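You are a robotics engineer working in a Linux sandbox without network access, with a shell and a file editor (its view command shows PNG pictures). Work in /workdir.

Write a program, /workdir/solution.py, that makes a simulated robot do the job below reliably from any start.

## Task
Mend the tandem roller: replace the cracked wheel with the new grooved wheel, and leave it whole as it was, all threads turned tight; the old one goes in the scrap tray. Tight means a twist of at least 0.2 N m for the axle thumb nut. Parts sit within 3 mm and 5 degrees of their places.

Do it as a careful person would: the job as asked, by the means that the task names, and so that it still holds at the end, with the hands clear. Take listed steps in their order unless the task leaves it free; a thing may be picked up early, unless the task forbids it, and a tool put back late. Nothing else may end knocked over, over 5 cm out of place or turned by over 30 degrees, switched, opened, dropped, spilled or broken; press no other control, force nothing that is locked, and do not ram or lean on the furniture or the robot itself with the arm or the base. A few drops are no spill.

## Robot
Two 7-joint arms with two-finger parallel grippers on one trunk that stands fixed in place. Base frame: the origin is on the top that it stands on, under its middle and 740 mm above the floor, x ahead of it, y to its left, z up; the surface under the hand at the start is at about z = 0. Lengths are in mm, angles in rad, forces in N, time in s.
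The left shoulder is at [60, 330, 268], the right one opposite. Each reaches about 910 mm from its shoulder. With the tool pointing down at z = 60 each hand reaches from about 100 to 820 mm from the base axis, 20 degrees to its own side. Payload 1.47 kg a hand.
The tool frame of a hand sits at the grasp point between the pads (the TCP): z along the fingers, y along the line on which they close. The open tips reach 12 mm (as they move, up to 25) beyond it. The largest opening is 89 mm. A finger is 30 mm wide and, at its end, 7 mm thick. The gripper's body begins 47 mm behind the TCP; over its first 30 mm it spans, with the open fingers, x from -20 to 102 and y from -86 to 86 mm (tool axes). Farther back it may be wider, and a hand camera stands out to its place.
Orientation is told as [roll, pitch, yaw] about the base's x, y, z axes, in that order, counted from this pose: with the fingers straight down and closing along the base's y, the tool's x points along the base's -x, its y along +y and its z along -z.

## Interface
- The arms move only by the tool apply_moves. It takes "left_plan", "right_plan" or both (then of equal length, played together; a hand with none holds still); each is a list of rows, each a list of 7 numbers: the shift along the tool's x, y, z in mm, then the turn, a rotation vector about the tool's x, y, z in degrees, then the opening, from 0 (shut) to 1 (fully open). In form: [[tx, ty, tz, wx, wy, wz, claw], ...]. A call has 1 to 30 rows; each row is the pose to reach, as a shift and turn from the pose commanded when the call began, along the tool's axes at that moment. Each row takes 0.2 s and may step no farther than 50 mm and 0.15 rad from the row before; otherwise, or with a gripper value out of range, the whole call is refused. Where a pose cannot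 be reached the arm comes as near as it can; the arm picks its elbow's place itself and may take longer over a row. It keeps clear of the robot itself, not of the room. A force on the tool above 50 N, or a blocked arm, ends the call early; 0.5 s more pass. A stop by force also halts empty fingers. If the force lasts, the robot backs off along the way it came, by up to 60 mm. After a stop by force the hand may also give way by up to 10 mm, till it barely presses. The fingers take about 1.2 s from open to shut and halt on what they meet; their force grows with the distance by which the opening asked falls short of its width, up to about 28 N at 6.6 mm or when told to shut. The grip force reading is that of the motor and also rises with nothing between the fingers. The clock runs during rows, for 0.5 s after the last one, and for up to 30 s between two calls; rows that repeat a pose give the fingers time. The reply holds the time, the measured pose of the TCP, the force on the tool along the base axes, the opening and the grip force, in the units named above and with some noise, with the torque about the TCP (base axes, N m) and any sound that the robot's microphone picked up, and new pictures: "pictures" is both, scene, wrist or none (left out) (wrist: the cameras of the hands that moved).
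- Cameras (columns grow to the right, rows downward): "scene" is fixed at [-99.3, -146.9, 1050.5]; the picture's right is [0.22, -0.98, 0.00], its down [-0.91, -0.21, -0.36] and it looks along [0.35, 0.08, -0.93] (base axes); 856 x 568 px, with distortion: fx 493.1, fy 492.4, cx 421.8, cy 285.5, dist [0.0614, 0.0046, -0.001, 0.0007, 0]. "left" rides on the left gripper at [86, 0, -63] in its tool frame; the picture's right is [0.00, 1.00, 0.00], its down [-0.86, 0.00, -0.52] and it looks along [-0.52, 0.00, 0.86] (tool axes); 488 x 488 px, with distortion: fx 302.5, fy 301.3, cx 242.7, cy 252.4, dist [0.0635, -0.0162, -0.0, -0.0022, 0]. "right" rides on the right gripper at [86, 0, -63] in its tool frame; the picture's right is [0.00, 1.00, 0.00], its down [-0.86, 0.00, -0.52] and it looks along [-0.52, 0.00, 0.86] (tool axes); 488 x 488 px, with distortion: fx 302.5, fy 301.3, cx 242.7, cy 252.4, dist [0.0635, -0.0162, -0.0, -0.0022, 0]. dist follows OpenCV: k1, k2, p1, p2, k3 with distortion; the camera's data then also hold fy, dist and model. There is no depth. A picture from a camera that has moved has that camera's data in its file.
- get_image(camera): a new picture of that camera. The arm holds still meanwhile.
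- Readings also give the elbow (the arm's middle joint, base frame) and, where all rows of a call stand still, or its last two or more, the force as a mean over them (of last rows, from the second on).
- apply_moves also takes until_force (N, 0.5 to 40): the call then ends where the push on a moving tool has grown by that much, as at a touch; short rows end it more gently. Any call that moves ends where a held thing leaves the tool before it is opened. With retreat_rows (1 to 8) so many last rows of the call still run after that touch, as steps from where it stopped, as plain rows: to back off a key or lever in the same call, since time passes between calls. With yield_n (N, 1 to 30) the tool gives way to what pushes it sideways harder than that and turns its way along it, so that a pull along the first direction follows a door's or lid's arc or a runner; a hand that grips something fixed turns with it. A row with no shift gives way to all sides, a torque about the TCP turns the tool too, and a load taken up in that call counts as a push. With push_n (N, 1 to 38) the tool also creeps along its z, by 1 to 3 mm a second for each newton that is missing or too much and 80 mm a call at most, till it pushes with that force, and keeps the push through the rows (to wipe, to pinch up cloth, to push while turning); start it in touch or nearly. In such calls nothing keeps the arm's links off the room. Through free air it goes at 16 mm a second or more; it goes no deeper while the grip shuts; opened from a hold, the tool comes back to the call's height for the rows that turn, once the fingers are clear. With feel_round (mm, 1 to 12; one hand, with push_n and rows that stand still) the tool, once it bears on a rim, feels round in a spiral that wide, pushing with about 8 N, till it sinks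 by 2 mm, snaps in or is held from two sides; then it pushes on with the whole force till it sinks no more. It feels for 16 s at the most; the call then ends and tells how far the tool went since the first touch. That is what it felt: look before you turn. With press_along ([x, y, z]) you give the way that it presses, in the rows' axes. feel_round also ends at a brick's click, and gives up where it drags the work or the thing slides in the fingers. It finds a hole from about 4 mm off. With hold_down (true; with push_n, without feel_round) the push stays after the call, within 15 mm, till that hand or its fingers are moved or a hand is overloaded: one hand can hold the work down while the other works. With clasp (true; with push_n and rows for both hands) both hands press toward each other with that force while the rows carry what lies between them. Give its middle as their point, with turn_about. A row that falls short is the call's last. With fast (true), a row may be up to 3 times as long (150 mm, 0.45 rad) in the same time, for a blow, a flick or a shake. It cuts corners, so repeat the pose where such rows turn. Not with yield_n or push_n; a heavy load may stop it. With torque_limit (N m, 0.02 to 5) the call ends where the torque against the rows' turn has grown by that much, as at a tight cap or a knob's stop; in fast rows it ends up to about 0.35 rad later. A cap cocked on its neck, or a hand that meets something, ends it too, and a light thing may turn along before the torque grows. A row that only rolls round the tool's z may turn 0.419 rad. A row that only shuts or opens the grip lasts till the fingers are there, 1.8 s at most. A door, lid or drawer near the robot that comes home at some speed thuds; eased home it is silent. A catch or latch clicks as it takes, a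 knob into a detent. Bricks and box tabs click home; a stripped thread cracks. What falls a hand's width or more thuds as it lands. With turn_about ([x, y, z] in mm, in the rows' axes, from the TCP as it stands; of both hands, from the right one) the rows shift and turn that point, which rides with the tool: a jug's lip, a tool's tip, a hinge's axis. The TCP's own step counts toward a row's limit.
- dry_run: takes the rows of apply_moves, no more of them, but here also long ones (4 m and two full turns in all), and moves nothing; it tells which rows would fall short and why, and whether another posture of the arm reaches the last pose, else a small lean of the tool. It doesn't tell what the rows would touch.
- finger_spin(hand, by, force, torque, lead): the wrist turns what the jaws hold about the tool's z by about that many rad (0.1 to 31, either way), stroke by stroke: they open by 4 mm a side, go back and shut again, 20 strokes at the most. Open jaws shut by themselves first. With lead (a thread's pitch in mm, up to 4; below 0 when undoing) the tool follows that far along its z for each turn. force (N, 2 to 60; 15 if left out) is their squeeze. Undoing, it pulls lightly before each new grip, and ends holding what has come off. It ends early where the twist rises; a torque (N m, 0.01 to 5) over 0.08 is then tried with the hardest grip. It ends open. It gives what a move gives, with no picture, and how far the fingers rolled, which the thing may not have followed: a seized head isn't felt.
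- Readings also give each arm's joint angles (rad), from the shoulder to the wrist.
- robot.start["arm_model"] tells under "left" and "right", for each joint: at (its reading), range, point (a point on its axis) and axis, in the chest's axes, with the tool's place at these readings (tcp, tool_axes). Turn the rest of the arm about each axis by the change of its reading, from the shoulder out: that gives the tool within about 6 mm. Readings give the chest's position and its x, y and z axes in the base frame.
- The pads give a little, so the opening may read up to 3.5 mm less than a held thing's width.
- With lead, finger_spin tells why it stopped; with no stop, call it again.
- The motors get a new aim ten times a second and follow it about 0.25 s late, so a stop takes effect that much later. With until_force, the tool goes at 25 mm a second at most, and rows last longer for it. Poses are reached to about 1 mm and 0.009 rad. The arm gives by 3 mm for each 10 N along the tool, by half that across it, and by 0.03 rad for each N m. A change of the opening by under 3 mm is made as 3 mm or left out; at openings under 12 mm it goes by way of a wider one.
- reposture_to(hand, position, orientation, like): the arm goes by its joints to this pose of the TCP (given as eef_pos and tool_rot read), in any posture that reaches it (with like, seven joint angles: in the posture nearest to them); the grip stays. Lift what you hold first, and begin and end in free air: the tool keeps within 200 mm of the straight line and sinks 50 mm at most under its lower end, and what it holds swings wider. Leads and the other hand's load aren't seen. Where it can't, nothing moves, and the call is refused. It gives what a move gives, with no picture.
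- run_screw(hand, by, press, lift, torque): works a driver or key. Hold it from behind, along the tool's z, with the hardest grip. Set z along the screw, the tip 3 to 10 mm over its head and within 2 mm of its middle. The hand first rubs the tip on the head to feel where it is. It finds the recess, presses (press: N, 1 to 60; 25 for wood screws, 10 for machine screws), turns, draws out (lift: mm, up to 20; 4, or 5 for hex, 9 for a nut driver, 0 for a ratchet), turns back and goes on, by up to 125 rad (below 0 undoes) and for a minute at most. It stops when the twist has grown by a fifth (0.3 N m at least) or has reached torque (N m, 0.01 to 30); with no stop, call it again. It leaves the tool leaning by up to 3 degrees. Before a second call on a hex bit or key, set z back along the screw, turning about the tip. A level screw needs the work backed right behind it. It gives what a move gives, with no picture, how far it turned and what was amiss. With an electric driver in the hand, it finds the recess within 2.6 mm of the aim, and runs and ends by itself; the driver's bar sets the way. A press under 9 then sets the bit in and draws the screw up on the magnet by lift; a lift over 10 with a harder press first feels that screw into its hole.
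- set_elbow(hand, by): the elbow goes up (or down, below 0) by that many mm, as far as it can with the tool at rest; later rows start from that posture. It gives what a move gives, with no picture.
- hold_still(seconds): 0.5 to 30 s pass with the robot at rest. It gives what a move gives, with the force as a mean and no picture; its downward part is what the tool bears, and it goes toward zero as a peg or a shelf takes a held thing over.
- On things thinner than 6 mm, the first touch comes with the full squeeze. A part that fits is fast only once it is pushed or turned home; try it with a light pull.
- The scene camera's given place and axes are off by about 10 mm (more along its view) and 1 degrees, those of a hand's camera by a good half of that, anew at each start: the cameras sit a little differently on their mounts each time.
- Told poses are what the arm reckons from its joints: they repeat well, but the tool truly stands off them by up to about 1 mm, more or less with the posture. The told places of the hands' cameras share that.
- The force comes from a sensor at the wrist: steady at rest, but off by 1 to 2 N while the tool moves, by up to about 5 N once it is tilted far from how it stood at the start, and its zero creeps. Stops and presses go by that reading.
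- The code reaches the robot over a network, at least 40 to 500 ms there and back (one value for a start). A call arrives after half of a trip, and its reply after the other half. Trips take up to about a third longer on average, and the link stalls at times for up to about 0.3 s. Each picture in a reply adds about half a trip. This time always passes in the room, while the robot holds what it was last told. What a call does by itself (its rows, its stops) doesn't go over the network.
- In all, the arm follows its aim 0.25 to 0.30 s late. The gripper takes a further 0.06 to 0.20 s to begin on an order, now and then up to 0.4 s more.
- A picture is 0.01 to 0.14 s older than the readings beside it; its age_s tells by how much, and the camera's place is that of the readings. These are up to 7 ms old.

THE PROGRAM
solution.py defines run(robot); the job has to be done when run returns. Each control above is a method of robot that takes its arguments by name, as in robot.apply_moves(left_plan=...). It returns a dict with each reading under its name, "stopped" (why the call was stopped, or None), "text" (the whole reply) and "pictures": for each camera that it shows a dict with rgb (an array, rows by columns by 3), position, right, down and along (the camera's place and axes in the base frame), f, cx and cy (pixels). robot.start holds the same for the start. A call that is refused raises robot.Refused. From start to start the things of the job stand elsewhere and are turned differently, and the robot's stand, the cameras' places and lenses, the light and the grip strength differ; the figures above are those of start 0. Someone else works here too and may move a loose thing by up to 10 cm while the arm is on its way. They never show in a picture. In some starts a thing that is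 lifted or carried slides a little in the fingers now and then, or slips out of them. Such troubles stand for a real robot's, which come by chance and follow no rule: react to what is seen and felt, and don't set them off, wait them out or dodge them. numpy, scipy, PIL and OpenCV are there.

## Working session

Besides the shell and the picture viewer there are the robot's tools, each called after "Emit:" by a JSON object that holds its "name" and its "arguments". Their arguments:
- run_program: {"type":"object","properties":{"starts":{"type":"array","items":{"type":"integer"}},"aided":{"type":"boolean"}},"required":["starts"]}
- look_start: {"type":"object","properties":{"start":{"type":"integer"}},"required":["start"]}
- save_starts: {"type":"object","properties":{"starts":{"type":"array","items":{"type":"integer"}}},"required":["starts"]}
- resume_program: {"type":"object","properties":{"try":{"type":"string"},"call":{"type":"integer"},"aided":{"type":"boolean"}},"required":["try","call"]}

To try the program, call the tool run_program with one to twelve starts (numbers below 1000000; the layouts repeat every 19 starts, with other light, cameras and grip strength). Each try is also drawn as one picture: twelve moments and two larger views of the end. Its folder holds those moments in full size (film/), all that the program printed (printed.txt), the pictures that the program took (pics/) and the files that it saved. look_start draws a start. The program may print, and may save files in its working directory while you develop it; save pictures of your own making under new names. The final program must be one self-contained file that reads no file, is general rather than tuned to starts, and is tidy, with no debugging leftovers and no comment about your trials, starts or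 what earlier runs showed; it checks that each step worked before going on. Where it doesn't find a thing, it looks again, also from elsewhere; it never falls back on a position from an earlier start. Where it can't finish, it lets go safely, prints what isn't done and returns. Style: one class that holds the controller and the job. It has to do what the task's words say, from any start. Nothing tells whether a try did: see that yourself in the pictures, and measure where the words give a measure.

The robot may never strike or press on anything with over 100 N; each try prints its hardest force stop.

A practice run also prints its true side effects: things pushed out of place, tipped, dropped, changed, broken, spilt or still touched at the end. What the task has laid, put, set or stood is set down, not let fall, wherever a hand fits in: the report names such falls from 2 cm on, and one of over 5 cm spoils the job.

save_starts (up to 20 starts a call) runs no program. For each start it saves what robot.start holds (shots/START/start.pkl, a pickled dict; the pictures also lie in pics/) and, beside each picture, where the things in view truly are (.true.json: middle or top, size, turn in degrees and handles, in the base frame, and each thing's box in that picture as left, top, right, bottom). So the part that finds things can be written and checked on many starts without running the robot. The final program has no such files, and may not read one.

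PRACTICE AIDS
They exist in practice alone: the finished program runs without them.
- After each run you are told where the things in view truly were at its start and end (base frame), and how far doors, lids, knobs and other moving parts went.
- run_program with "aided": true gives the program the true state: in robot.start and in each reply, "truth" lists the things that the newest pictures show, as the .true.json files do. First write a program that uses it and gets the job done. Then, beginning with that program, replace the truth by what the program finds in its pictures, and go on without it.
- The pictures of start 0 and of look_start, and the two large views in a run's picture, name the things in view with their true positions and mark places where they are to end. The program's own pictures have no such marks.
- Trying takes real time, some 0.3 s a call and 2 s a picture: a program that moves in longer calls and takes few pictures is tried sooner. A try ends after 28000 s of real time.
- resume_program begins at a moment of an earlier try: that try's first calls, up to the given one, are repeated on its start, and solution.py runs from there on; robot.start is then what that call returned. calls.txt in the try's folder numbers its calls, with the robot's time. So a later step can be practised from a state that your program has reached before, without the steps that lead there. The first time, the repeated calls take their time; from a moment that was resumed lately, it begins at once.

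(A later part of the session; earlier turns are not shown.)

```bash
cd /workdir && cat src/c_motion.py
```

```text
    # ------------------------------------------------------------------ arm and gripper

    def command(self, name, **arguments):
        try:
            self.state = getattr(self.robot, name)(**arguments)
        except self.robot.Refused as refusal:
            raise RuntimeError(f'a move was refused ({refusal})') from refusal
        return self.state

    def reading(self, name):
        return np.array(self.state[f'{self.hand}_{name}'], float)

    def here(self):
        frame = pose(*self.reading('eef_pos'))
        frame[:3, :3] = Rotation.from_euler('xyz', self.reading('tool_rot')).as_matrix()
        return frame @ pose(yaw=180)

    def polar(self, frame, hand=None):
        """Distance and bearing of a place from the shoulder."""
        x, y = frame[:2, 3] - self.shoulder[hand or self.hand]
        return np.hypot(x, y), np.degrees(np.arctan2(y, x))

    def roll_at(self, frame):
        return wrap(yaw_of(frame) - self.polar(frame)[1])

    def rows(self, poses):
        steps = steps_of(FLIP @ inv(self.here()) @ np.array(poses) @ FLIP)
        for last, turn in zip(steps[:, 3:], steps[1:, 3:]):
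            if norm(turn - last) > 180:         # count on past half a turn
                turn *= 1 - 360 / norm(turn)
        return [[*step, self.opening[self.hand] / FULL_OPENING] for step in steps.tolist()]

    def play(self, poses, **options):
        """Pass through the poses in one call; tell why it stopped early, if it did."""
        stopped = self.command('apply_moves', **{self.hand + '_plan': self.rows(poses)},
                               **options)['stopped']
        if 'left the tool' in (stopped or ''):
            self.command('hold_still', seconds=1.0)
        self.check_load()
        return stopped

    def check_load(self):
        if self.load and self.reading('width') < 0.6 * self.grip_width:
            part, self.load = self.load, None
            part.pose, part.place = self.here() @ self.grip, 'lost'
            raise RuntimeError('it left the fingers')

    def follow(self, poses):
        """Pass through the poses in free air and come to rest at the last one."""
        for first in range(0, len(poses), 29):
            leg = [self.here(), *poses[first:first + 29]]
            stopped = self.play(leg[1:] + leg[-1:])
            misses = norm(steps_of(inv(self.here()) @ np.array(leg)) * [1, 1, 1, 2, 2, 2], axis=1)
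            if stopped or misses[-1] > 8:
                back = leg[:max(np.argmin(misses), 1)][::-1]
                self.play([*self.line(back[0]), *back[1:5]])
                raise RuntimeError(f'the arm did not get through ({stopped or "out of reach"})')

    def line(self, goal, step=25.0):
        start = self.here()
        whole = steps_of(inv(start) @ goal)
        count = int(np.ceil(max(norm(whole[:3]) / step, norm(whole[3:]) / 7, 1)))
        return start @ motion(np.outer(np.arange(1, count + 1) / count, whole))

    def settle(self, goal):
        """Go to a pose nearby as exactly as the arm can."""
        for _ in range(4):
            miss = steps_of(inv(self.here()) @ goal)
            if norm(miss[:2]) < 0.55 and abs(miss[2]) < 0.8 and norm(miss[3:]) < 0.7:
                break
            small = np.abs(miss) < 1.6
            self.follow(self.line(self.here() @ motion(np.where(small, 0.55, 1) * miss)))

    def feel(self, goal, force, step=2.0):
        """Go slowly in a straight line; tell whether something stopped the hand."""
        poses = self.line(goal, step)
        return any(self.play(poses[first:first + 30], until_force=force)
                   for first in range(0, len(poses), 30))

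    def roll(self, angle, climb=0.0, step=23.5, **options):
        """Turn the hand about its own axis; tell whether the turn was stopped."""
        count = int(np.ceil(abs(angle) / step + 1e-6))
        share = np.append(np.arange(1, count + 1) / count, 1)
        return self.play(self.here() @ pose(z=climb * share, yaw=angle * share), **options)

    def jaws(self, opening):
        self.opening[self.hand] = opening
        self.play([self.here()])

    def first_short(self, poses):
        """The index of the first pose that the arm could not reach, or None."""
        text = self.robot.dry_run(**{self.hand + '_plan': self.rows(poses)})['text']
        short = re.search(r'fall short: rows? (\d+)', text)
        return int(short.group(1)) - 1 if short else None

    def home(self):
        """The pose in which the upper arm stands upright, high over everything."""
        x, y = self.shoulder[self.hand]
        return pose(x + 412, y, 509, 0)

    def take_posture(self, twist=0.0):
        """At home, bring the elbow to the top; a twist swings the shoulder's housing aside."""
        self.command('reposture_to', hand=self.hand, position=self.home()[:3, 3].tolist(),
                     orientation=[0.0, 0.0, np.pi], like=[twist, 0.0, -twist, 1.2, 0.0, 1.9, 0.0])

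    def rise(self):
        """Go straight up over everything, as far as the arm reaches with ease."""
        upward = self.line(raised(self.here(), 520 - self.here()[2, 3]), step=20)
        self.follow(upward[:self.first_short(upward)][:-2])

    def get_ready(self):
        """Rise, unwind the wrist and go home."""
        self.rise()
        self.roll(np.degrees(self.reading('joint angles')[6]) * (-1 if self.hand == 'left' else 1))
        self.travel(self.home())
        self.take_posture()

    def use(self, hand):
        """Put the working arm away and work with this one."""
        if hand != self.hand:
            self.travel(self.home())
            self.take_posture(twist=np.pi / 2)
            self.hand = hand
            self.take_posture()

    # ------------------------------------------------------------------ room to move

    def hull(self, opening):
        """Points that outline the hand and what it holds, in the hand's frame."""
        points = [(x, side * (opening / 2 + out), up - tip_depth(opening))
                  for x, (out, up) in FINGER for side in (-1, 1)]
        points += [(x, y, z) for z in (47, 90, 130) for x, y in (
            (-25, -70), (25, -70), (-25, 70), (25, 70), (-35, 0), (65, -35), (65, 35),
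            (102, -30), (102, 0), (102, 30))]
        for radius, z in ((55, 170), (55, 220), (80, 270), (115, HAND_LENGTH)):
            points += list(circle(radius, 8)[0] + [0, 0, z])
        if self.load:
            points += list(placed(self.grip, self.load.shape.body[::2]))
        return np.array(points, float)

    def solids(self, but=None):
        """What stands about, as pairs of a frame and the solids in it."""
        fixed = [(self.leaflet, LEAFLET_SOLIDS), (self.tray, TRAY_SOLIDS)]
        places = ['bench', 'tray']
        if but is None or but.place != 'roller':
            fixed.append((self.roller, CARRIAGE_SOLIDS))
            places.append('roller')
        for part in self.parts:
            if part.place in places and part is not but:
                length, width = np.abs(part.shape.points[:, :2]).max(0)
                fixed.append((part.pose, [(0, 0, length, width, part.pose[2, 3] + part.shape.height,
                                           0 if part.shape is COVER else width, 99)]))
        return [(frame, solids) for frame, solids in fixed if frame is not None]

    def depth_in(self, points, margin, but=None):
        """How far each point would have to rise to clear what stands within a margin of it."""
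        depth = np.full(points.shape[:-1], -np.inf)
        for frame, solids in self.solids(but):
            x, y = np.moveaxis((points[..., :2] - frame[:2, 3]) @ frame[:2, :2], -1, 0)
            for at_x, at_y, length, width, height, corner, steepness in solids:
                off = np.hypot(np.maximum(np.abs(x - at_x) - length + corner, 0),
                               np.maximum(np.abs(y - at_y) - width + corner, 0)) - corner
                top = np.minimum(height, steepness * (y - at_y + width + margin))
                depth = np.where(off < margin, np.maximum(depth, top - points[..., 2]), depth)
        return depth

    def overlap(self, poses, opening, margin, but=None):
        """How far the hand at each pose would have to rise to keep a margin from everything."""
        return self.depth_in(placed(np.array(poses), self.hull(opening)), margin, but).max(-1)

    def rise_needed(self, poses, hull, margin, but):
        """How far a hull at each pose would have to rise to clear the bench and all on it."""
        points = placed(poses, hull)
        return np.maximum(self.depth_in(points, margin, but), -points[..., 2]).max(-1)

    def clearance(self, poses, opening, but=None):
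        """The widest of a few margins that the hand keeps at each pose, or 0."""
        return np.max([margin * (self.overlap(poses, opening, margin, but) <= 0)
                       for margin in (25, 14, 8, 4, 1)], 0)

    def swing(self, start, goal):
        """Poses that swing round the shoulder from the start to the goal, as low as is safe."""
        ends = []
        for frame in (start, goal):
            ends.append([*self.polar(frame), frame[2, 3], self.roll_at(frame),
                         *yaw_and_lean(frame)[1]])
        change = np.subtract(ends[1], ends[0])
        change[1] = wrap(change[1])
        length = np.hypot(change[0], np.radians(change[1]) * max(ends[0][0], ends[1][0]))
        turn = np.hypot(change[1] + change[3], norm(change[4:]))
        count = int(np.ceil(max(np.hypot(length, change[2]) / 32, turn / 7.5, 1)))
        poses = []
        for share in np.linspace(0, 1, count + 1):
            radius, bearing, z, roll, *lean = ends[0] + share * change
            frame = pose(*self.shoulder[self.hand], z, bearing) @ pose(radius, yaw=roll)
            poses.append(leaning(frame, lean))
        lift = np.maximum(self.overlap(poses, self.opening[self.hand], 24) + 9, 0)
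        spacing = np.abs(np.subtract.outer(range(count + 1), range(count + 1)))
        lift = (lift - 12 * np.maximum(spacing - 1, 0)).max(1).clip(0)
        up = np.linspace(0, lift[0], int(lift[0] / 25) + 2)[1:]
        down = np.linspace(lift[-1], 0, int(lift[-1] / 25) + 2)
        return ([raised(start, by) for by in up if by > 0]
                + [raised(frame, by) for frame, by in zip(poses[1:], lift[1:])]
                + [raised(goal, by) for by in down if lift[-1] > 0])

    def route(self, goal, *onward):
        """A way to the goal that the arm can take and go on from, or None."""
        if abs(self.roll_at(goal)) > WRIST_LIMIT:
            return None
        start = self.here()
        turn = self.roll_at(goal) - self.roll_at(start)
        hub = pose(OPEN_X, np.mean([start[1, 3], goal[1, 3]]), max(start[2, 3], goal[2, 3], 110))
        hub = hub @ pose(yaw=self.polar(hub)[1] + self.roll_at(start))
        for stops in ([], [hub, hub @ pose(yaw=turn)]):
            stops = [start, *stops, goal]
            poses = [frame for ends in zip(stops, stops[1:]) for frame in self.swing(*ends)]
            tried = poses[::-(1 + len(poses) // 27)][::-1]
            if self.first_short(tried + list(onward)) is None:
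                return poses
        return None

    def travel(self, goal):
        poses = self.route(goal)
        if poses is None:
            raise RuntimeError('the arm finds no way there')
        self.follow(poses)
        plane = pose(*self.shoulder[self.hand], 0, self.polar(goal)[1])
        if self.load is None and tilt_of(goal) < 5 and self.reading('joint angles')[5] < 0:
            self.rise()                         # the wrist has flipped over
            self.take_posture()
            self.travel(goal)
        elif abs(placed(inv(plane), self.reading('elbow'))[0, 1]) > 70:
            self.command('set_elbow', hand=self.hand, by=200)
            self.check_load()

    def wrist_is_free(self, goal):
        """Whether the wrist keeps off the robot and stays bent the usual way at this pose."""
        wrist = goal @ pose(z=HAND_LENGTH)
        radius = self.polar(wrist)[0]
        return (min(self.polar(goal)[0] - 90, 550) < radius < REACH[1]
                and min(norm(wrist[:2, 3] - column) for column in self.columns) > 210)

    def least_lean(self, frame, hand=None):
        """How far the fingers must point outward (or inward, below 0) to get to a place."""
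        radius = self.polar(frame, hand)[0]
        return np.degrees(np.arcsin(np.clip((radius - np.clip(radius, *REACH)) / HAND_LENGTH, -1, 1)))

    def outward(self, frame, angle):
        """The pose tipped so that the fingers point away from the shoulder."""
        bearing = np.radians(self.polar(frame)[1])
        return leaning(frame, angle * np.array([np.sin(bearing), -np.cos(bearing), 0]))
```

```bash
cd /workdir && cat src/d_vision.py
```

```text
    # ------------------------------------------------------------------ pictures

    def look(self, camera=None):
        camera = camera or self.hand
        return self.view(camera, self.robot.get_image(camera=camera)['pictures'][camera])

    def view(self, camera, picture):
        """A picture with its camera's pose and, for each colour, how much each pixel has it."""
        told = np.eye(4)
        told[:3] = np.column_stack([picture[key] for key in ('right', 'down', 'along', 'position')])
        logs = np.log(cv2.GaussianBlur(picture['rgb'].astype(np.float32), (0, 0), 0.7) + 6)
        tones = np.dstack([logs[..., 0] - logs[..., 1], logs[..., 2] - logs[..., 1], logs[..., 1]])
        red, blue, light = cv2.split(tones)
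        bluish = (blue - red > 0.15) & (blue > -0.12) & (red < -0.08) & (light > 3.8)
        if bluish.mean() > 0.03:
            self.bench_tone[camera] = np.median(tones[bluish], 0)
        glare = ramp(logs[..., :2].min(-1), np.log(240), np.log(254)) * ramp(blue, -0.04, -0.1)
        red, blue, light = cv2.split(tones - self.bench_tone.get(camera, BENCH_TONE))
        warm = ramp(red, 0.09, 0.17)
        neutral = warm * ramp(red, 0.47, 0.39) * ramp(blue, -0.5, -0.38)
        glint = np.maximum(glare, ramp(light, 0.25, 0.45) * warm * ramp(blue, -0.2, -0.35))
        layers = dict(
            bench=(1 - warm) * ramp(red, -0.25, -0.17) * ramp(blue, -0.25, -0.15)
            * ramp(light, -1.4, -1.1),
            white=neutral * ramp(light, -0.7, -0.4),
            dark=neutral * ramp(light, 0.1, -0.2),
            brass=np.maximum(glint, ramp(blue, -0.55, -0.8) * ramp(red, 0.22, 0.3)
                             * ramp(red, 0.8, 0.65)),
            brown=ramp(red, 0.34, 0.46) * ramp(red, 0.95, 0.8) * ramp(blue, -0.95, -0.8)
            * ramp(light, 0.2, -0.1),
            orange=ramp(red, 0.5, 0.72) * ramp(blue, -0.25, -0.42),
            red=ramp(red, 0.55, 0.85) * ramp(blue, -0.7, -0.5),
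            logs=logs)
        return SimpleNamespace(camera=camera, told=told, layers=layers, dist=picture['dist'],
                               focal=(picture['f'], picture['fy']),
                               centre=(picture['cx'], picture['cy']))

    def project(self, view, points, mount=None):
        """The pixels of points; those far outside of the view land outside of the picture."""
        mount = self.mount.get(view.camera, np.eye(4)) if mount is None else mount
        camera = view.told @ mount
        x, y, z = np.moveaxis((points - camera[:3, 3]) @ camera[:3, :3], -1, 0)
        z = np.maximum(z, 1e-3)
        x, y = np.clip(x / z, -1.3, 1.3), np.clip(y / z, -1.3, 1.3)
        k1, k2, p1, p2, k3 = view.dist
        rr = x * x + y * y
        stretch = 1 + rr * (k1 + rr * (k2 + rr * k3)) + 2 * (p1 * y + p2 * x)
        return np.stack([x * stretch + p2 * rr, y * stretch + p1 * rr], -1) * view.focal + view.centre

    @staticmethod
    def read(layer, pixels):
        """A layer's values at rows of pixels; 0 outside of the picture."""
        pixels = pixels.astype(np.float32)
        return np.concatenate([cv2.remap(layer, pixels[first:first + 30000], None, cv2.INTER_LINEAR)
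                               for first in range(0, len(pixels), 30000)])

    def sample(self, view, layer, poses, points):
        """A layer's values at the points for each of the poses."""
        return self.read(view.layers[layer],
                         self.project(view, placed(poses.reshape(-1, 4, 4), points)))

    def outline_match(self, view, shape, poses, margin, ground=None):
        """The share of the silhouette that has the shape's colour inside and the ground outside."""
        def values_at(layer, shift):
            values = self.sample(view, layer, poses, shape.points + shift * shape.normals)
            return values.reshape(len(values), 2, -1)
        outside = values_at(ground, margin) if ground else 1 - values_at(shape.colour, margin)
        return (values_at(shape.colour, -margin).min(1) * outside.max(1)).mean(1)

    def rim_match(self, view, face, poses):
        """How sharply the picture changes across the rims of a face."""
        inner, outer = (self.sample(view, 'logs', poses, face[0] + shift * face[1])
                        for shift in (-0.5, 0.5))
        change = norm(inner - outer, axis=-1)
        return (change / (change + 0.6)).mean(1)

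    def body_match(self, view, shape, poses, margin):
        """How well the silhouette of a shape stands out, whichever way up it lies."""
        pixels = self.project(view, placed(poses, shape.body[::2]))
        farthest = (pixels @ circle(1, 16)[0][:, :2].T).argmax(1)
        corners = np.take_along_axis(pixels, farthest[..., None], 1)
        sides = np.roll(corners, -1, 1) - corners
        lengths = norm(sides, axis=-1) + 1e-6
        scale = view.focal[0] / norm(poses[:, :3, 3] - view.told[:3, 3], axis=1)
        outward = sides[..., ::-1] * [1, -1] * (margin * scale[:, None] / lengths)[..., None]
        layer = view.layers[shape.colour] + 0.5 * (1 - view.layers['bench'])
        steps = [self.read(layer, corners + share * sides - outward)
                 - self.read(layer, corners + share * sides + outward) for share in (0.17, 0.5, 0.83)]
        return (np.mean(steps, 0) * lengths).sum(1) / lengths.sum(1)

    def face_match(self, view, shape, poses):
        """How well the rims show on the face that is turned to the camera."""
        ray = view.told[:3, 3] - poses[:, :3, 3]
        facing = (ray * poses[:, :3, 2]).sum(1) / norm(ray, axis=1)
        return sum(ramp(side * facing, 0.1, 0.3) * (self.rim_match(view, face, poses) - 0.25)
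                   for side, face in ((1, shape.top), (-1, shape.underside)))

    def roller_match(self, view, poses, margin):
        """Two nuts on a dark cover, with bench all round."""
        nuts = [self.outline_match(view, NUT, poses @ pose(x, 0, NUT_Z), margin)
                for x in (-STUD_X, STUD_X)]
        cover = self.outline_match(view, COVER, poses @ pose(0, COVER_Y, COVER_Z), margin, 'bench')
        around = self.sample(view, 'bench', poses, rectangle(230, 130)[0]).mean(1)
        return (nuts[0] * nuts[1] * cover * around) ** 0.25

    def refine(self, match, start, spread, rounds=6, count=200):
        """Draw poses ever closer round the best ones; give the result and how well it matches."""
        middle, cover = np.zeros(6), np.diag(np.square(spread)).astype(float)
        for _ in range(rounds):
            steps = self.random.multivariate_normal(middle, cover, count)
            best = steps[np.argsort(match(start @ motion(steps)))[-count // 8:]]
            middle, cover = best.mean(0), 0.85 * np.cov(best.T) + 0.15 * cover
        frame = start @ motion(middle)
        return frame, float(match(frame[None])[0])

    def sharpen(self, view, shape, start, spread, ground=None):
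        """Fit an upright shape that lies near a pose: by its silhouette, then by its rims."""
        def match(poses, margins, weight):
            return (sum(self.outline_match(view, shape, poses, margin, ground) for margin in margins)
                    + weight * self.rim_match(view, shape.top, poses))
        frame, _ = self.refine(lambda poses: match(poses, (4.5, 2), 1.5), start, spread)
        frame, _ = self.refine(lambda poses: match(poses, (1.2,), 5), frame,
                               np.minimum(spread, [0.8, 0.8, 0.8, 2, 2, 0.5]))
        return frame, float(match(frame[None], (5 if shape is TRAY else 3,), 0)[0])

    def fit_any_way_up(self, views, shape, middles, others):
        """The best match and pose of a shape, other than the known ones, near one of these places."""
        to_foot = pose(z=-np.mean(shape.band))

        def coarse(poses, margin=4):
            known = sum(norm((poses @ to_foot - other)[:, :3, :] @ [0, 0, shape.height / 2, 1], axis=1)
                        < 0.7 * shape.width for other in others)
            return np.mean([self.body_match(view, shape, poses @ to_foot, margin)
                            for view in views], 0) - known

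        def fine(poses):
            sunk = np.maximum(-1 - placed(poses @ to_foot, shape.body[::4])[..., 2].min(1), 0)
            faces = np.mean([self.face_match(view, shape, poses @ to_foot) for view in views], 0)
            return (coarse(poses, 1.2) + coarse(poses, 3)) / 2 + 2 * faces - 0.1 * sunk
        if shape is COVER:
            few = [pose(yaw=yaw) @ motion([0, 0, 0, *lean, 0]) for yaw in range(0, 360, 15)
                   for lean in ((0, 7), (0, 28), (45, 0), (80, 0))]
            many = [pose(yaw=yaw) @ motion([0, 0, 0, roll, pitch, 0]) for yaw in range(0, 360, 6)
                    for roll in (-66, -44, -22, 0, 22, 44, 66, 90)
                    for pitch in (-30, -15, 0, 15, 30)]
        else:
            few = [pose(), *(pose(yaw=[0, 45, 90, 135]) @ pitched(90))]
            many = [pose(), pitched(180), *(pose(yaw=yaw) @ pitched(tilt) for yaw in range(0, 360, 20)
                                            for tilt in (20, 41, 65, 90, 120, 150))]
        poses = (middles[:, None] @ np.array(few)).reshape(-1, 4, 4)
        matches = np.concatenate([coarse(poses[first:first + 2000])
                                  for first in range(0, len(poses), 2000)])
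        fits = []
        for _ in range(2):
            best = poses[np.argmax(matches)]
            matches[apart(poses, best) < 0.6 * shape.width] = -1
            best, _ = self.refine(coarse, best, [3, 3, 3, 8, 8, 3], 4, 100)
            turned = pose(*best[:3, 3]) @ np.array(many)
            values = fine(turned)
            for _ in range(5):
                start = turned[np.argmax(values)]
                values[norm(turned[:, :3, :3] - start[:3, :3], axis=(1, 2)) < 0.8] = -9
                fits.append(self.refine(fine, start, [1.5, 1.5, 1.5, 8, 8, 2], 6, 100))
        turned_over = to_foot @ pose(z=shape.height) @ pitched(180) @ inv(to_foot)
        for spread in ([1.5, 1.5, 2, 9, 9, 2], [1, 1, 1.5, 6, 6, 1], [0.5, 0.5, 0.5, 3, 3, 1]):
            best, _ = max(fits, key=lambda fit: fit[1])
            fits += [self.refine(fine, start, spread, 8) for start in (best, best @ turned_over)]
        frame, match = max(fits, key=lambda fit: fit[1])
        return match, frame @ to_foot

    def grid(self, centre, radius, step, z=0.0):
        x, y = np.mgrid[-radius:radius + 1:step, -radius:radius + 1:step].reshape(2, -1)
        near = np.hypot(x, y) <= radius
        return pose(centre[0, 3] + x[near], centre[1, 3] + y[near], z)

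    def sightings(self, view, shape, places, margin, ground='bench', count=4):
        """The few best matches of a shape at these places, well apart, as (match, pose)."""
        inside = shape.points[len(shape.points) // 2:] * [0.7, 0.3, 1]
        places = places[self.sample(view, shape.colour, places, inside[::8]).mean(1) > 0.25]
        poses = (places[:, None] @ pose(yaw=list(shape.yaws))).reshape(-1, 4, 4)
        found = []
        matches = self.outline_match(view, shape, poses, margin, ground) if len(poses) else []
        while len(found) < count and np.max(matches, initial=0) > 0.15:
            best = np.argmax(matches)
            found.append((float(matches[best]), poses[best]))
            matches[apart(poses, poses[best]) < 0.8 * shape.width] = 0
        return found

    def roller_sightings(self, view, places):
        found = []
        for _, nut in self.sightings(view, NUT, raised(places, NUT_Z), 4, None, count=12):
            poses = raised(nut, -NUT_Z) @ pose(yaw=np.arange(0, 360, 4)) @ pose(STUD_X)
            poses = np.concatenate([poses, poses @ pose(yaw=180)])
            matches = self.roller_match(view, poses, 4)
            if matches.max() > 0.3:
                found.append(self.refine(lambda tried: self.roller_match(view, tried, 3),
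                                         poses[np.argmax(matches)], [2, 2, 0, 0, 0, 2], 3, 80)[::-1])
        return found

    @staticmethod
    def agreed(sightings):
        """Places sorted by how strongly the views agree on them, from a list for each view."""
        left = [found for in_view in sightings for found in in_view]

        def support(frame):
            return sum(max([match ** 3 for match, other in in_view if apart(frame, other) < 35],
                           default=0) for in_view in sightings)
        places = []
        for _, frame in sorted(left, key=lambda found: -support(found[1]) - found[0]):
            if all(apart(frame, other) > 45 for other in places):
                places.append(frame)
        return places

    def find_leaflet(self, views):
        """The leaflet's easel, as the pose of the middle of its foot, or None."""
        def match(poses, margin):
            total = 0
            for view in views:
                inner, outer = (self.sample(view, 'white', poses, edge[::2, :][:28])
                                for edge in (LEAFLET.points - margin * LEAFLET.normals,
                                             LEAFLET.points + margin * LEAFLET.normals))
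                front = self.sample(view, 'bench', poses, foot - [0, margin, 0])
                back = self.sample(view, 'white', poses, foot + [0, 0.45 * margin, 0.9 * margin])
                total = total + (inner - outer).mean(1) + (front * back).mean(1)
            return total
        foot = np.outer(np.linspace(-190, 190, 8), [1, 0, 0])
        places = self.grid(self.roller, 520, 30)
        poses = (places[:, None] @ pose(yaw=np.arange(0, 360, 15))).reshape(-1, 4, 4)
        poses = poses[(inv(poses) @ self.roller)[:, 1, 3] < 0]
        fits = [self.refine(lambda tried: match(tried, 22) + match(tried, 8), poses[index],
                            [20, 15, 0, 0, 0, 6], 6, 120)
                for index in np.argsort(match(poses, 25))[-3:]]
        frame, value = max(fits, key=lambda fit: fit[1])
        self.note('leaflet', frame, value)
        return frame if value > 1 else None
```

```bash
cd /workdir && cat src/e_job.py
```

```text
    # ------------------------------------------------------------------ finding things

    def panorama(self):
        """Pictures all round from where the hand is."""
        views = []
        for roll in (140, 70, 0, -70, -140):
            self.roll(roll - self.roll_at(self.here()))
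            views.append(self.look())
        return views

    def survey(self):
        """Find the roller, the leaflet, the tray and the new wheel, and choose the arm."""
        views = [self.view('scene', self.robot.start['pictures']['scene'])]
        for self.hand in HANDS:
            self.get_ready()
        bench = self.grid(pose(400, 0), 720, 6)
        for shift in ((0, 0), (-140, 110), (90, 150)):
            views.append(self.look('scene'))
            for self.hand, inward in zip(HANDS, (-1, 1)):
                self.travel(pose(shift[0], inward * shift[1]) @ self.home())
                views += self.panorama()
                self.travel(self.home())
            found = [self.agreed([self.roller_sightings(view, bench) for view in views]),
                     self.agreed([self.sightings(view, TRAY, self.grid(pose(400, 0), 720, 12), 10)
                                  for view in views]),
                     self.agreed([self.sightings(view, NEW_WHEEL, bench, 6) for view in views])]
            if all(found):
                break
        else:
            raise RuntimeError('the roller, the tray or the new wheel is nowhere to be seen')
        self.overview = views
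        self.roller, self.tray, wheel = (places[0] for places in found)
        self.leaflet = self.find_leaflet(views)
        self.new_wheel = self.add_part('new wheel', NEW_WHEEL, wheel, 'bench')

        def effort(hand):
            lean = sum(abs(self.least_lean(self.roller @ pose(x), hand)) for x in (-50, 50))
            return lean, self.polar(self.roller, hand)[0]
        self.main_hand, self.hand = sorted(HANDS, key=effort)
        self.use(self.main_hand)

    def measure_roller(self):
        """Look at the nuts from all round: that places the studs and the camera on its hand."""
        self.opening[self.hand] = 75
        bearing = self.polar(self.roller)[1]
        views = []
        for roll, high, aside in ((140, 0, 0), (105, 1, 25), (70, 0, -15), (35, 1, -25), (0, 0, 0),
                                  (-35, 1, 25), (-70, 0, 15), (-105, 1, -25), (-140, 0, 0)):
            for z in (190, 150, 118) if high else (118,):
                goal = pose(*self.roller[:2, 3], z, bearing + roll) @ pose(-10, aside)
                if self.clearance(goal, 75) >= 14 and self.route(goal):
                    self.travel(goal)
                    views.append(self.look())
                    break
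        for spread in (8, 1.5):
            self.calibrate(views, spread)
        self.roller = max((self.roller, self.roller @ pose(yaw=180)), key=lambda frame: sum(
            self.outline_match(view, COVER, frame @ pose(0, COVER_Y, COVER_Z), 3, 'bench')[0]
            for view in views))
        self.leaflet = self.find_leaflet(self.overview + views[1::2])

    def calibrate(self, views, spread):
        marks = []
        for view in views:
            roller, _ = self.refine(
                lambda poses: sum(self.outline_match(view, NUT, poses @ pose(x, 0, NUT_Z), margin)
                                  for x in (-STUD_X, STUD_X) for margin in (3, 9)),
                self.roller, [spread, spread, 0, 0, 0, spread / 2])
            for x in (-STUD_X, STUD_X):
                nut, match = self.sharpen(view, NUT, roller @ pose(x, 0, NUT_Z), [1, 1, 0, 0, 0, 0])
                if match > 0.5:
                    marks.append((view, x, self.project(view, raised(nut, NUT.height)[:3, 3])))
        if len(marks) < 5:
            raise RuntimeError('the nuts of the roller cannot be made out')

        def misses(guess):
            roller = self.roller @ pose(*guess[6:8], NUT_Z + NUT.height, guess[8])
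            pixels = [self.project(view, (roller @ pose(x))[:3, 3], motion(guess[:6])) - pixel
                      for view, x, pixel in marks]
            return np.append(np.ravel(pixels) / 0.5, guess[:6] / [5, 5, 10, 0.6, 0.6, 0.6])
        best = least_squares(misses, np.zeros(9), loss='soft_l1', f_scale=1.5)
        self.note('calibrate', len(marks), best.x, np.std(best.fun[:-6]) * 0.5)
        self.mount[self.hand] = motion(best.x[:6])
        self.roller = self.roller @ pose(*best.x[6:8], 0, best.x[8])

    def facing_out(self, frame, yaws):
        """The yaws, those first that turn the camera away from the nearest part of the robot."""
        x, y = min((frame[:2, 3] - column for column in self.columns), key=norm)
        return sorted(yaws, key=lambda yaw: abs(wrap(yaw - np.degrees(np.arctan2(y, x)))))

    def hand_poses(self, frame, height, yaws=None, lean_too=False):
        """Hand poses this high over a place: upright where the arm allows, else leaning."""
        bearing = self.polar(frame)[1]
        least = self.least_lean(frame)
        groups = []
        if abs(least) < 3:
            any_yaw = bearing + np.arange(-135, 136, 15)
            groups.append(pose(*raised(frame, height)[:3, 3],
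                               self.facing_out(frame, any_yaw if yaws is None else yaws)))
        if lean_too:
            side = 1 if self.polar(frame)[0] > np.mean(REACH) else -1
            for extra in (3, 7, 12, 18):
                upright = pose(*frame[:3, 3], self.facing_out(frame, [bearing] if yaws is None else yaws))
                groups.append([self.outward(place, least + side * extra) @ pose(z=height)
                               for place in upright])
        return groups

    def choose(self, groups, opening, but=None, back=60, least_room=1):
        """The roomiest pose of the first group that has one which the arm can get down to."""
        for group in groups:
            rooms = self.clearance(group, opening, but)
            for index in np.argsort(-rooms, kind='stable'):
                goal = group[index]
                if rooms[index] >= least_room and self.route(
                        raised(goal, back), raised(goal, back / 2), goal):
                    return goal
        return None

    def recognise(self, view, shape, near, radius, others=()):
        """The pose of a thing that lies flat on the bench, or None."""
        step = 8 if len(shape.yaws) > 1 else 4
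        for _, frame in self.sightings(view, shape, self.grid(near, radius, step), step):
            if all(apart(frame, other) > 20 for other in (*others, self.roller @ pose(y=COVER_Y))):
                turn = 3 if len(shape.yaws) > 1 else 0
                frames = [frame, frame @ pose(yaw=180)] if shape is COVER else [frame]
                fits = [self.sharpen(view, shape, start, [4, 4, 0, 0, 0, turn], 'bench')
                        for start in frames]
                frame, match = max(fits, key=lambda fit: self.rim_match(view, shape.top, fit[0])[0])
                self.note('recognise', shape.colour, frame, match)
                if match > 0.55:
                    return frame
        return None

    def views_round(self, near, height):
        """Pictures of a place from three sides, as far as the arm allows."""
        self.opening[self.hand] = FULL_OPENING
        radius, bearing = self.polar(near)
        spot = pose(*self.shoulder[self.hand], 0, bearing) @ pose(np.clip(radius, 230, 660))
        way = 1 if self.roll_at(self.here()) > 0 else -1
        views = []
        for rolls in ((115, 75), (0, 30, -30), (-115, -75)):
            places = [pose(*spot[:2, 3], height + up, bearing + way * roll) @ pose(back)
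                      for up, back in ((0, 0), (0, -45), (130, 0)) for roll in rolls]
            goal = self.choose([[place] for place in places], FULL_OPENING, back=0, least_room=14)
            if goal is not None:
                self.travel(goal)
                views.append(self.look())
        return views

    def likes_of(self, part):
        """Where the other parts of the same shape are."""
        return [other.pose for other in self.parts if other.shape is part.shape and other is not part]

    def spot(self, views, part, near, radius):
        """The best match of a part in these pictures, whichever way up, and its pose."""
        shape = part.shape
        step = max(shape.width / 7, radius / 60)
        middles = (self.grid(near, radius, step)[:, None] @ pose(z=np.arange(5, 58, step)))
        middles = middles.reshape(-1, 4, 4)

        def tint(reach):
            points = circle(reach, 6)[0]
            return np.mean([self.sample(view, shape.colour, middles, points) for view in views], (0, 2))
        if len(views) < 2:
            return 0, near
        core = tint(3 if shape is COVER else shape.width / 4)
        likely = np.argsort(0.6 * tint(0.9 * shape.width) - core)
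        middles = middles[likely[core[likely] > (0.65 if shape is COVER else 0.45)][:3000]]
        if not len(middles):
            return 0, near
        match, frame = self.fit_any_way_up(views, shape, middles, self.likes_of(part))
        self.note('spot', shape.colour, frame, match, len(middles))
        return match, frame

    def locate(self, part):
        """Look for a lost part from ever higher up, then from close by; note how it lies."""
        near, fits = part.pose, []
        for height in (135, 250, 420):
            match, frame = self.spot(self.views_round(near, height), part, near, 1.2 * height)
            if match > 0.55 and (height > 135 or apart(frame, near) > 55):
                fits.append((match - 0.3, frame))
                match, frame = self.spot(self.views_round(frame, 135), part, frame, 45)
            fits.append((match, frame))
            match, frame = max(fits, key=lambda fit: fit[0])
            if match > 0.9:
                break
        shape = part.shape
        if match < (0.5 if shape is COVER else 0.65):
            raise RuntimeError('it is nowhere to be seen')
        if shape is not NUT and tilt_of(frame) > 90:
            frame = frame @ pose(z=shape.height) @ pitched(180)
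        x, y, z = (inv(self.tray) @ frame @ pose(z=shape.height / 2))[:3, 3]
        askew = abs(wrap(yaw_of(frame) - yaw_of(part.seat))) if shape is COVER else 0
        part.pose, part.place = frame, 'astray'
        if shape is OLD_WHEEL and abs(x) < 55 and abs(y) < 40 and z < 31:
            part.place = 'tray'
        elif apart(frame, part.seat) < 3.5 and max(tilt_of(frame), 3 * askew) < 15:
            part.pose = raised(part.seat, max(frame[2, 3] - part.seat[2, 3], 0))
            part.place = 'roller'
        elif tilt_of(frame) < 9 and placed(frame, shape.body)[:, 2].max() < shape.height + 4.2:
            part.pose = pose(*frame[:2, 3], 0, yaw_of(frame))
        self.note('located', part.place, part.pose)

    def find_cracked_wheel(self):
        """Which of the two wheels is the browned one."""
        yaws = yaw_of(self.roller) + np.array([-90, 90, -45, 45, 135, -135])
        for yaw in self.facing_out(self.roller, yaws):
            goal = self.choose([[pose(*self.roller[:2, 3], 112, yaw)]], 60, back=0)
            if goal is not None:
                self.travel(goal)
                view = self.look()
                tops = self.roller @ pose([-STUD_X, STUD_X], 0, WHEEL_Z + OLD_WHEEL.height)
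                brown, white = (self.sample(view, colour, tops, circle(19)[0]).mean(1)
                                for colour in ('brown', 'white'))
                self.note('wheels', brown, white)
                worn = brown - white
                if abs(worn[0] - worn[1]) > 0.6:
                    return np.argmax(worn)
        raise RuntimeError('it is not clear which wheel is cracked')

    # ------------------------------------------------------------------ taking and laying

    def grasp_yaws(self, shape, frame, on_roller):
        """The hand's yaws for a part: across the cover, and along the roller for what is in it."""
        if shape is COVER:
            return yaw_of(frame) + self.cover_yaws
        if on_roller and shape is not NUT:
            return yaw_of(self.roller) + np.array([-90, 90])
        return None

    def hand_for(self, frame, wanted, lean):
        """The wanted hand if it gets to a place with this lean, else the one that leans least."""
        return min(HANDS, key=lambda hand: (max(abs(self.least_lean(frame, hand)), lean),
                                            hand != wanted))

    def square_grasp(self, part):
        """The hand's pose for taking a part that lies level, or None; sets the opening."""
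        shape, on_roller = part.shape, part.place == 'roller'
        groups = self.hand_poses(part.pose, shape.grasp, self.grasp_yaws(shape, part.pose, on_roller),
                                 lean_too=not on_roller and shape is not COVER)
        hull = self.hull(shape.width)
        groups = [[raised(goal, max(1.5 - placed(goal, hull)[:, 2].min(), 0)) for goal in group]
                  for group in groups]
        for spare in (13,) if on_roller else (28, 12):
            self.opening[self.hand] = shape.width + spare
            goal = self.choose(groups, shape.width + spare, part, least_room=1 if on_roller else 4)
            if goal is not None:
                return goal
        return None

    def odd_grasp(self, part):
        """The hand's pose for a part that lies tilted or hemmed in, or None; sets the opening."""
        shape, frame, band = part.shape, part.pose, part.shape.band
        body = placed(frame, shape.body)
        if shape is COVER and tilt_of(frame) > 50 and abs(frame[2, 1]) > 0.7:   # take it by its faces
            frame = frame @ motion([0, 0, shape.height / 2, -90 * np.sign(frame[2, 1]), 0, 0])
            band = (7, shape.width / 2)
        axis, band = frame[:3, 2], placed(frame, np.outer(band, [0, 0, 1]))
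        heading = np.degrees(np.arctan2(axis[1], axis[0]))
        yaws = yaw_of(frame) + np.array([0, 180]) if shape is COVER else heading + np.arange(0, 360, 15)
        options = []
        for tip, yaw in product({0, min(20, tilt_of(frame)), min(40, tilt_of(frame))}, yaws):
            toward = yaw if axis[2] < -0.98 else heading
            turned = pose(*band.mean(0), toward) @ pitched(-tip) @ pose(yaw=yaw - toward)
            up = axis @ turned[:3, :3]
            askew = np.degrees(np.arcsin(min(abs(up[1]), 1)))
            if shape is COVER and askew > 14:
                continue
            left_over = abs(levelling(up) - np.clip(levelling(up), *PITCH_RANGE))
            cost = askew + 0.3 * left_over + 0.1 * tip + 12 * (not self.wrist_is_free(turned))
            width = np.ptp(body @ turned[:3, 1])
            for spare, margin, penalty in ((14, 4.5, 0), (7, 2.5, 14), (5, 1, 30)):
                shifts = np.array([3, -3, 9, -9] + [25, -25, 45, -45] * (shape is COVER))
                goals = turned @ pose(shifts, 0, tip_depth(width) - 5)
                hull = np.vstack([self.hull(width), self.hull(width + spare)])
< truncated lines 276-496 >
... return self.lay(part, goal, 'bench')
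                tried.append(place)
        raise RuntimeError('there is no free place on the bench')

    def view_tray(self):
        """Hover over the tray and see where it stands now."""
        for _ in range(4):
            goal = self.choose(self.hand_poses(self.tray, 128, lean_too=True)
                               + self.hand_poses(self.tray, 105), self.opening[self.hand], back=0)
            if goal is None:
                raise RuntimeError('the hand cannot get over the tray')
            self.travel(goal)
            view = self.look()
            seen = self.recognise(view, TRAY, self.tray, 130)
            if seen is not None and apart(seen, self.tray) < 25:
                self.tray = seen
                return view
            for height in (200, 380):
                for view in self.views_round(self.tray, height) if seen is None else ():
                    seen = self.recognise(view, TRAY, self.tray, height) if seen is None else seen
            if seen is None:
                raise RuntimeError('the tray is nowhere to be seen')
            self.tray = seen
        raise RuntimeError('the tray is not found at rest')

    def scrap(self, wheel):
        """Lay the wheel in the hand into the tray and see that it lies there."""
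        self.view_tray()
        yaws = yaw_of(self.tray) + np.array([90, -90, 0, 180])
        inward = pose(*self.shoulder[self.hand])
        places = sorted(self.tray @ pose([0, -12, 12], 0, TRAY_FLOOR), key=lambda place: (
            round(abs(self.least_lean(place))), apart(place, self.tray), apart(place, inward)))
        groups = [[goal @ pose(*-self.grip[:2, 3]) for goal in group] for place in places[:2]
                  for group in self.hand_poses(place, -self.grip[2, 3], yaws, lean_too=True)]
        groups = [[raised(goal, TRAY_FLOOR - placed(goal, self.hull(48))[:, 2].min()) for goal in group]
                  for group in groups]
        goal = self.choose(groups, wheel.shape.width + 6, back=45, least_room=4)
        if goal is None:
            raise RuntimeError('the hand cannot get into the tray')
        self.lay(wheel, goal, 'tray', spare=6)
        self.check_scrapped(wheel)

    def check_scrapped(self, wheel):
        view = self.view_tray()
        found = self.sightings(view, OLD_WHEEL, self.grid(self.tray, 50, 4, TRAY_FLOOR), 4, None)
        self.note('scrapped', found[:1])
        if not found or found[0][0] < 0.4:
            wheel.place = 'lost'
            raise RuntimeError('it does not lie in the tray')
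        wheel.pose = found[0][1]

    # ------------------------------------------------------------------ threads

    def roll_range(self, nut):
        """How far the hand can roll either way where it is."""
        start, now = self.here(), self.roll_at(self.here())
        ends = []
        for way in (-1, 1):
            turns = way * np.arange(0, WRIST_LIMIT - way * now + 1, 10.0)
            poses = start @ pose(yaw=turns)
            blocked = self.overlap(poses, NUT.width + 13, 14, nut) > 0
            short = self.first_short(poses)
            count = min(np.argmax(blocked) if blocked.any() else len(turns),
                        len(turns) if short is None else short - 1)
            ends.append(now + turns[max(count - 1, 0)])
        if ends[1] - ends[0] < 50:
            raise RuntimeError('the hand has no room to turn')
        return ends

    def regrip(self, nut, roll):
        """Open, roll back and take the nut again, squarely on its axis."""
        if self.opening[self.hand] == 0:
            self.jaws(NUT.width + 11)
        self.roll(roll - self.roll_at(self.here()))
        self.settle(pose(*raised(nut.pose, NUT.grasp)[:3, 3], yaw_of(self.here())))
        self.close_on(nut)

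    def stroke(self, nut, to_roll, **options):
        """Turn the nut, following its thread; tell whether the turn was stopped."""
        before = self.roll_at(self.here())
        stopped = self.roll(to_roll - before, LEAD * (to_roll - before) / 360, **options)
        climb = LEAD * (self.roll_at(self.here()) - before) / 360
        nut.pose[2, 3] = np.clip(nut.pose[2, 3] + climb, NUT_Z, THREAD_START)
        nut.turns += abs(climb) / LEAD
        return stopped

    def undo(self, nut):
        """Turn a nut until a light pull lifts it; it ends in the fingers."""
        low, high = self.roll_range(nut)
        nut.turns = 0
        while nut.turns < 12:
            self.regrip(nut, low)
            if self.stroke(nut, high):
                raise RuntimeError('the hand met something while it turned the nut')
            start = self.here()
            if nut.pose[2, 3] > THREAD_START - 0.3 and not self.feel(raised(start, 6), 4, step=1):
                nut.pose = raised(nut.pose, self.here()[2, 3] - start[2, 3])
                return
        raise RuntimeError('the nut does not come off')

    def tighten(self, nut):
        """Run a nut down from the start of its thread, and turn it tight."""
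        low, high = self.roll_range(nut)
        nut.turns = 0
        if self.roll_at(self.here()) < low + 30:
            self.regrip(nut, high)
        while not self.stroke(nut, low, torque_limit=0.15,
                              step=23.5 if nut.pose[2, 3] > NUT_Z + 1.2 else 11):
            if nut.turns > THREAD_START - NUT_Z + 3:
                raise RuntimeError('the nut does not get tight')
            self.regrip(nut, high)
        self.note('ran down', nut.turns)
        if nut.turns < THREAD_START - NUT_Z - 1.5:
            raise RuntimeError('the nut jams on its thread')
        twist = self.turn_on(nut, low, high)
        if twist < 1.25 * TIGHT:
            twist = max(twist, self.turn_on(nut, low, high))
        if twist < 1.05 * TIGHT:
            raise RuntimeError('the nut is not tight enough')
        nut.pose[2, 3] = NUT_Z

    def turn_on(self, nut, low, high):
        """Turn a seated nut on in small steps; give the greatest twist that it took."""
        self.jaws(NUT.width + 11)
        slack = self.reading('ft_torque')[2]
        self.regrip(nut, min(high, max(self.roll_at(self.here()), low + 130)))
        twist = 0
        for count in range(min(int((self.roll_at(self.here()) - low) / 5), 26)):
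            self.roll(-5)
            twist = max(twist, self.reading('ft_torque')[2] - slack)
            if twist > 1.45 * TIGHT or (count > 14 and twist > 1.25 * TIGHT):
                break
        self.note('twist', twist, count)
        return twist

    # ------------------------------------------------------------------ putting on the studs

    def see_grip(self):
        """Check that the part lies in the fingers as it was taken; if it slid, set it down."""
        part, expected = self.load, self.here() @ self.grip
        view = self.look()
        seen, _ = self.sharpen(view, part.shape, expected, [2.5, 0.7, 0, 0, 0, 0])
        shift = (inv(self.here()) @ seen)[0, 3] - self.grip[0, 3]
        match = self.rim_match(view, part.shape.top, seen)[0]
        self.note('grip', shift, match, _)
        if abs(shift) > 2.4 + part.doubts or match < 0.33 - 0.05 * part.doubts:
            part.doubts += 1
            self.sure = False
            raise RuntimeError('it slid in the fingers')
        self.grip[0, 3] += shift / 2

    def find_seat(self, goal, gap):
        """Lower the hand gently here and there till it gets down; give the offset, or None."""
        places, gaps = list(SEARCH), []
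        while places:
            aside = places.pop(0)
            self.settle(pose(*aside[:2], gap + 2.5) @ goal)
            self.feel(raised(self.here(), goal[2, 3] - 5 - self.here()[2, 3]), 7, step=2.5)
            gap = self.here()[2, 3] - goal[2, 3]
            self.note('gap', gap, aside)
            if gap < 2.5:
                return aside
            if gap < min(gaps, default=0) - 1:      # on the chamfer: the hole is close by
                places = [*(aside + 0.8 * SEARCH[1:8]), *places]
            gaps.append(gap)
        return None

    def mount_part(self, part):
        """Put the part in the hand over its stud or studs, down to its seat."""
        seat = part.seat if part.shape is not NUT else pose(*part.seat[:2, 3], THREAD_START)
        yaws = self.grasp_yaws(part.shape, seat, True)
        if part.shape is COVER:
            yaws = [yaw_of(seat) - yaw_of(self.grip)]
        over = STUD_TOP + 10 - seat[2, 3]
        part.place = 'roller'
        goal = self.choose(self.hand_poses(seat, part.shape.grasp, yaws), part.shape.width + 12,
                           part, back=over)
        part.place = 'hand'
        if goal is None:
            self.sure = False
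            raise RuntimeError('the hand cannot get to its seat')
        self.travel(raised(goal, over))
        self.see_grip()
        goal = goal @ pose(*-self.grip[:3, 3] - [0, 0, part.shape.grasp])
        aside = self.find_seat(goal, over - 7.5)
        if aside is None:
            self.follow(self.line(raised(goal, over)))
            self.sure = False
            raise RuntimeError('it does not go down to its seat')
        part.pose = pose(*aside) @ seat
        if part.shape is NUT:
            part.place, self.load = 'roller', None
            self.tighten(part)
        self.let_go(part, 'roller')

    # ------------------------------------------------------------------ the job

    def back_off(self):
        """After a mishap, free the hand and lift it clear."""
        if self.load is None and self.opening[self.hand] == 0:
            self.jaws(min(self.reading('width') + 12, FULL_OPENING))
        if self.here()[2, 3] < 90:
            self.feel(raised(self.here(), 90 - self.here()[2, 3]), 15, step=4)

    def lies_free(self, part):
        return (part.place == 'astray' and part.pose[2, 3] == 0 and not self.least_lean(part.pose)
                and self.depth_in(placed(part.pose, part.shape.body), 40, part).max() <= 0)

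    def step_with(self, part, deliver, lean):
        """Do the next thing that brings a part on; tell whether it has arrived."""
        hand = self.main_hand
        if deliver == self.scrap:
            hand = self.hand_for(self.tray, hand, 2 * lean)
        if part.place == 'lost':
            self.locate(part)
            if deliver == self.park and self.lies_free(part):
                part.place = 'bench'
        elif part.place == 'tray' or (part.place == 'bench' and deliver == self.park):
            return True
        elif self.load is None:
            self.use(self.main_hand if part.place == 'roller'
                     else self.hand_for(part.pose, hand, lean))
            self.take(part)
        elif self.hand == hand and self.held_squarely():
            deliver(part)
            return True
        else:
            self.park(part, hand)
        return False

    def transfer(self, part, deliver):
        """Bring a part from wherever it is to where it belongs, trying again after mishaps."""
        troubles = []
        for _ in range(45):
            try:
                if self.step_with(part, deliver, lean=0 if troubles else 15):
                    return
            except RuntimeError as trouble:
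                self.note('TROUBLE', part.name, str(trouble))
                troubles.append(str(trouble))
                if troubles.count(str(trouble)) > 9:
                    break
                with suppress(RuntimeError):
                    self.back_off()
        raise RuntimeError(f'the {part.name}: {troubles[-1] if troubles else "it does not lie level"}')

    def add_part(self, name, shape, frame, place='roller'):
        self.parts.append(SimpleNamespace(name=name, shape=shape, pose=frame.copy(), place=place,
                                          seat=frame, doubts=0, misses=[], shoves=[]))
        return self.parts[-1]

    def open_roller(self):
        self.cover = self.add_part('cover', COVER, self.roller @ pose(0, COVER_Y, COVER_Z))
        self.nuts, self.spacers, self.wheels = (
            [self.add_part(name, shape, self.roller @ pose(x, 0, z)) for x in (-STUD_X, STUD_X)]
            for name, shape, z in (('thumb nut', NUT, NUT_Z), ('spacer', SPACER, SPACER_Z),
                                   ('wheel', NEW_WHEEL, WHEEL_Z)))
        for part in (*self.nuts, self.cover):
            self.transfer(part, self.park)

    def remove_cracked_wheel(self):
        self.stud = self.find_cracked_wheel()
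        wheel = self.wheels[self.stud]
        wheel.name, wheel.shape, self.new_wheel.seat = 'cracked wheel', OLD_WHEEL, wheel.seat
        self.transfer(self.spacers[self.stud], self.park)
        self.transfer(wheel, self.scrap)

    def fit_new_wheel(self):
        for part in (self.new_wheel, self.spacers[self.stud]):
            self.transfer(part, self.mount_part)

    def close_roller(self):
        for part in (self.cover, *self.nuts):
            self.transfer(part, self.mount_part)

    def inspect(self):
        """See from several sides that the cover and the nuts sit in their places."""
        views = self.views_round(self.roller, 150)
        self.travel(self.home())
        for part in (self.cover, *self.nuts):
            matches = [self.sharpen(view, part.shape, part.seat, [1, 1, 0, 0, 0, 0]) for view in views]
            self.note('inspect', part, [(apart(frame, part.seat), match) for frame, match in matches])
            if sum(match > 0.4 and apart(frame, part.seat) < 3 for frame, match in matches) < len(views) / 2:
                raise RuntimeError(f'the {part.name} is not seen in its place')

    def give_up(self):
        """Set down what the hand holds, and lift the hand clear."""
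        with suppress(RuntimeError):
            if self.load:
                self.park(self.load)
        with suppress(RuntimeError):
            if self.load:
                self.feel(raised(self.here(), -self.here()[2, 3]), 4)
                self.let_go(self.load, 'astray')
        with suppress(RuntimeError):
            self.back_off()

    def mend(self):
        steps = [('find the roller, the tray and the new wheel', self.survey),
                 ('measure the roller', self.measure_roller),
                 ('take off the nuts and the cover', self.open_roller),
                 ('lay the cracked wheel in the scrap tray', self.remove_cracked_wheel),
                 ('fit the new wheel and its spacer', self.fit_new_wheel),
                 ('put the cover on and turn the nuts tight', self.close_roller),
                 ('check the mended roller', self.inspect)]
        for index, (_, step) in enumerate(steps):
            try:
                step()
            except Exception as trouble:
                self.note('FAILED', trouble)
                print(f'Stopped: {trouble}. Not done:', '; '.join(name for name, _ in steps[index:]))
                self.give_up()
                return
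        print('The roller is mended, and the cracked wheel lies in the scrap tray.')

    def note(self, *things):
        pass
```

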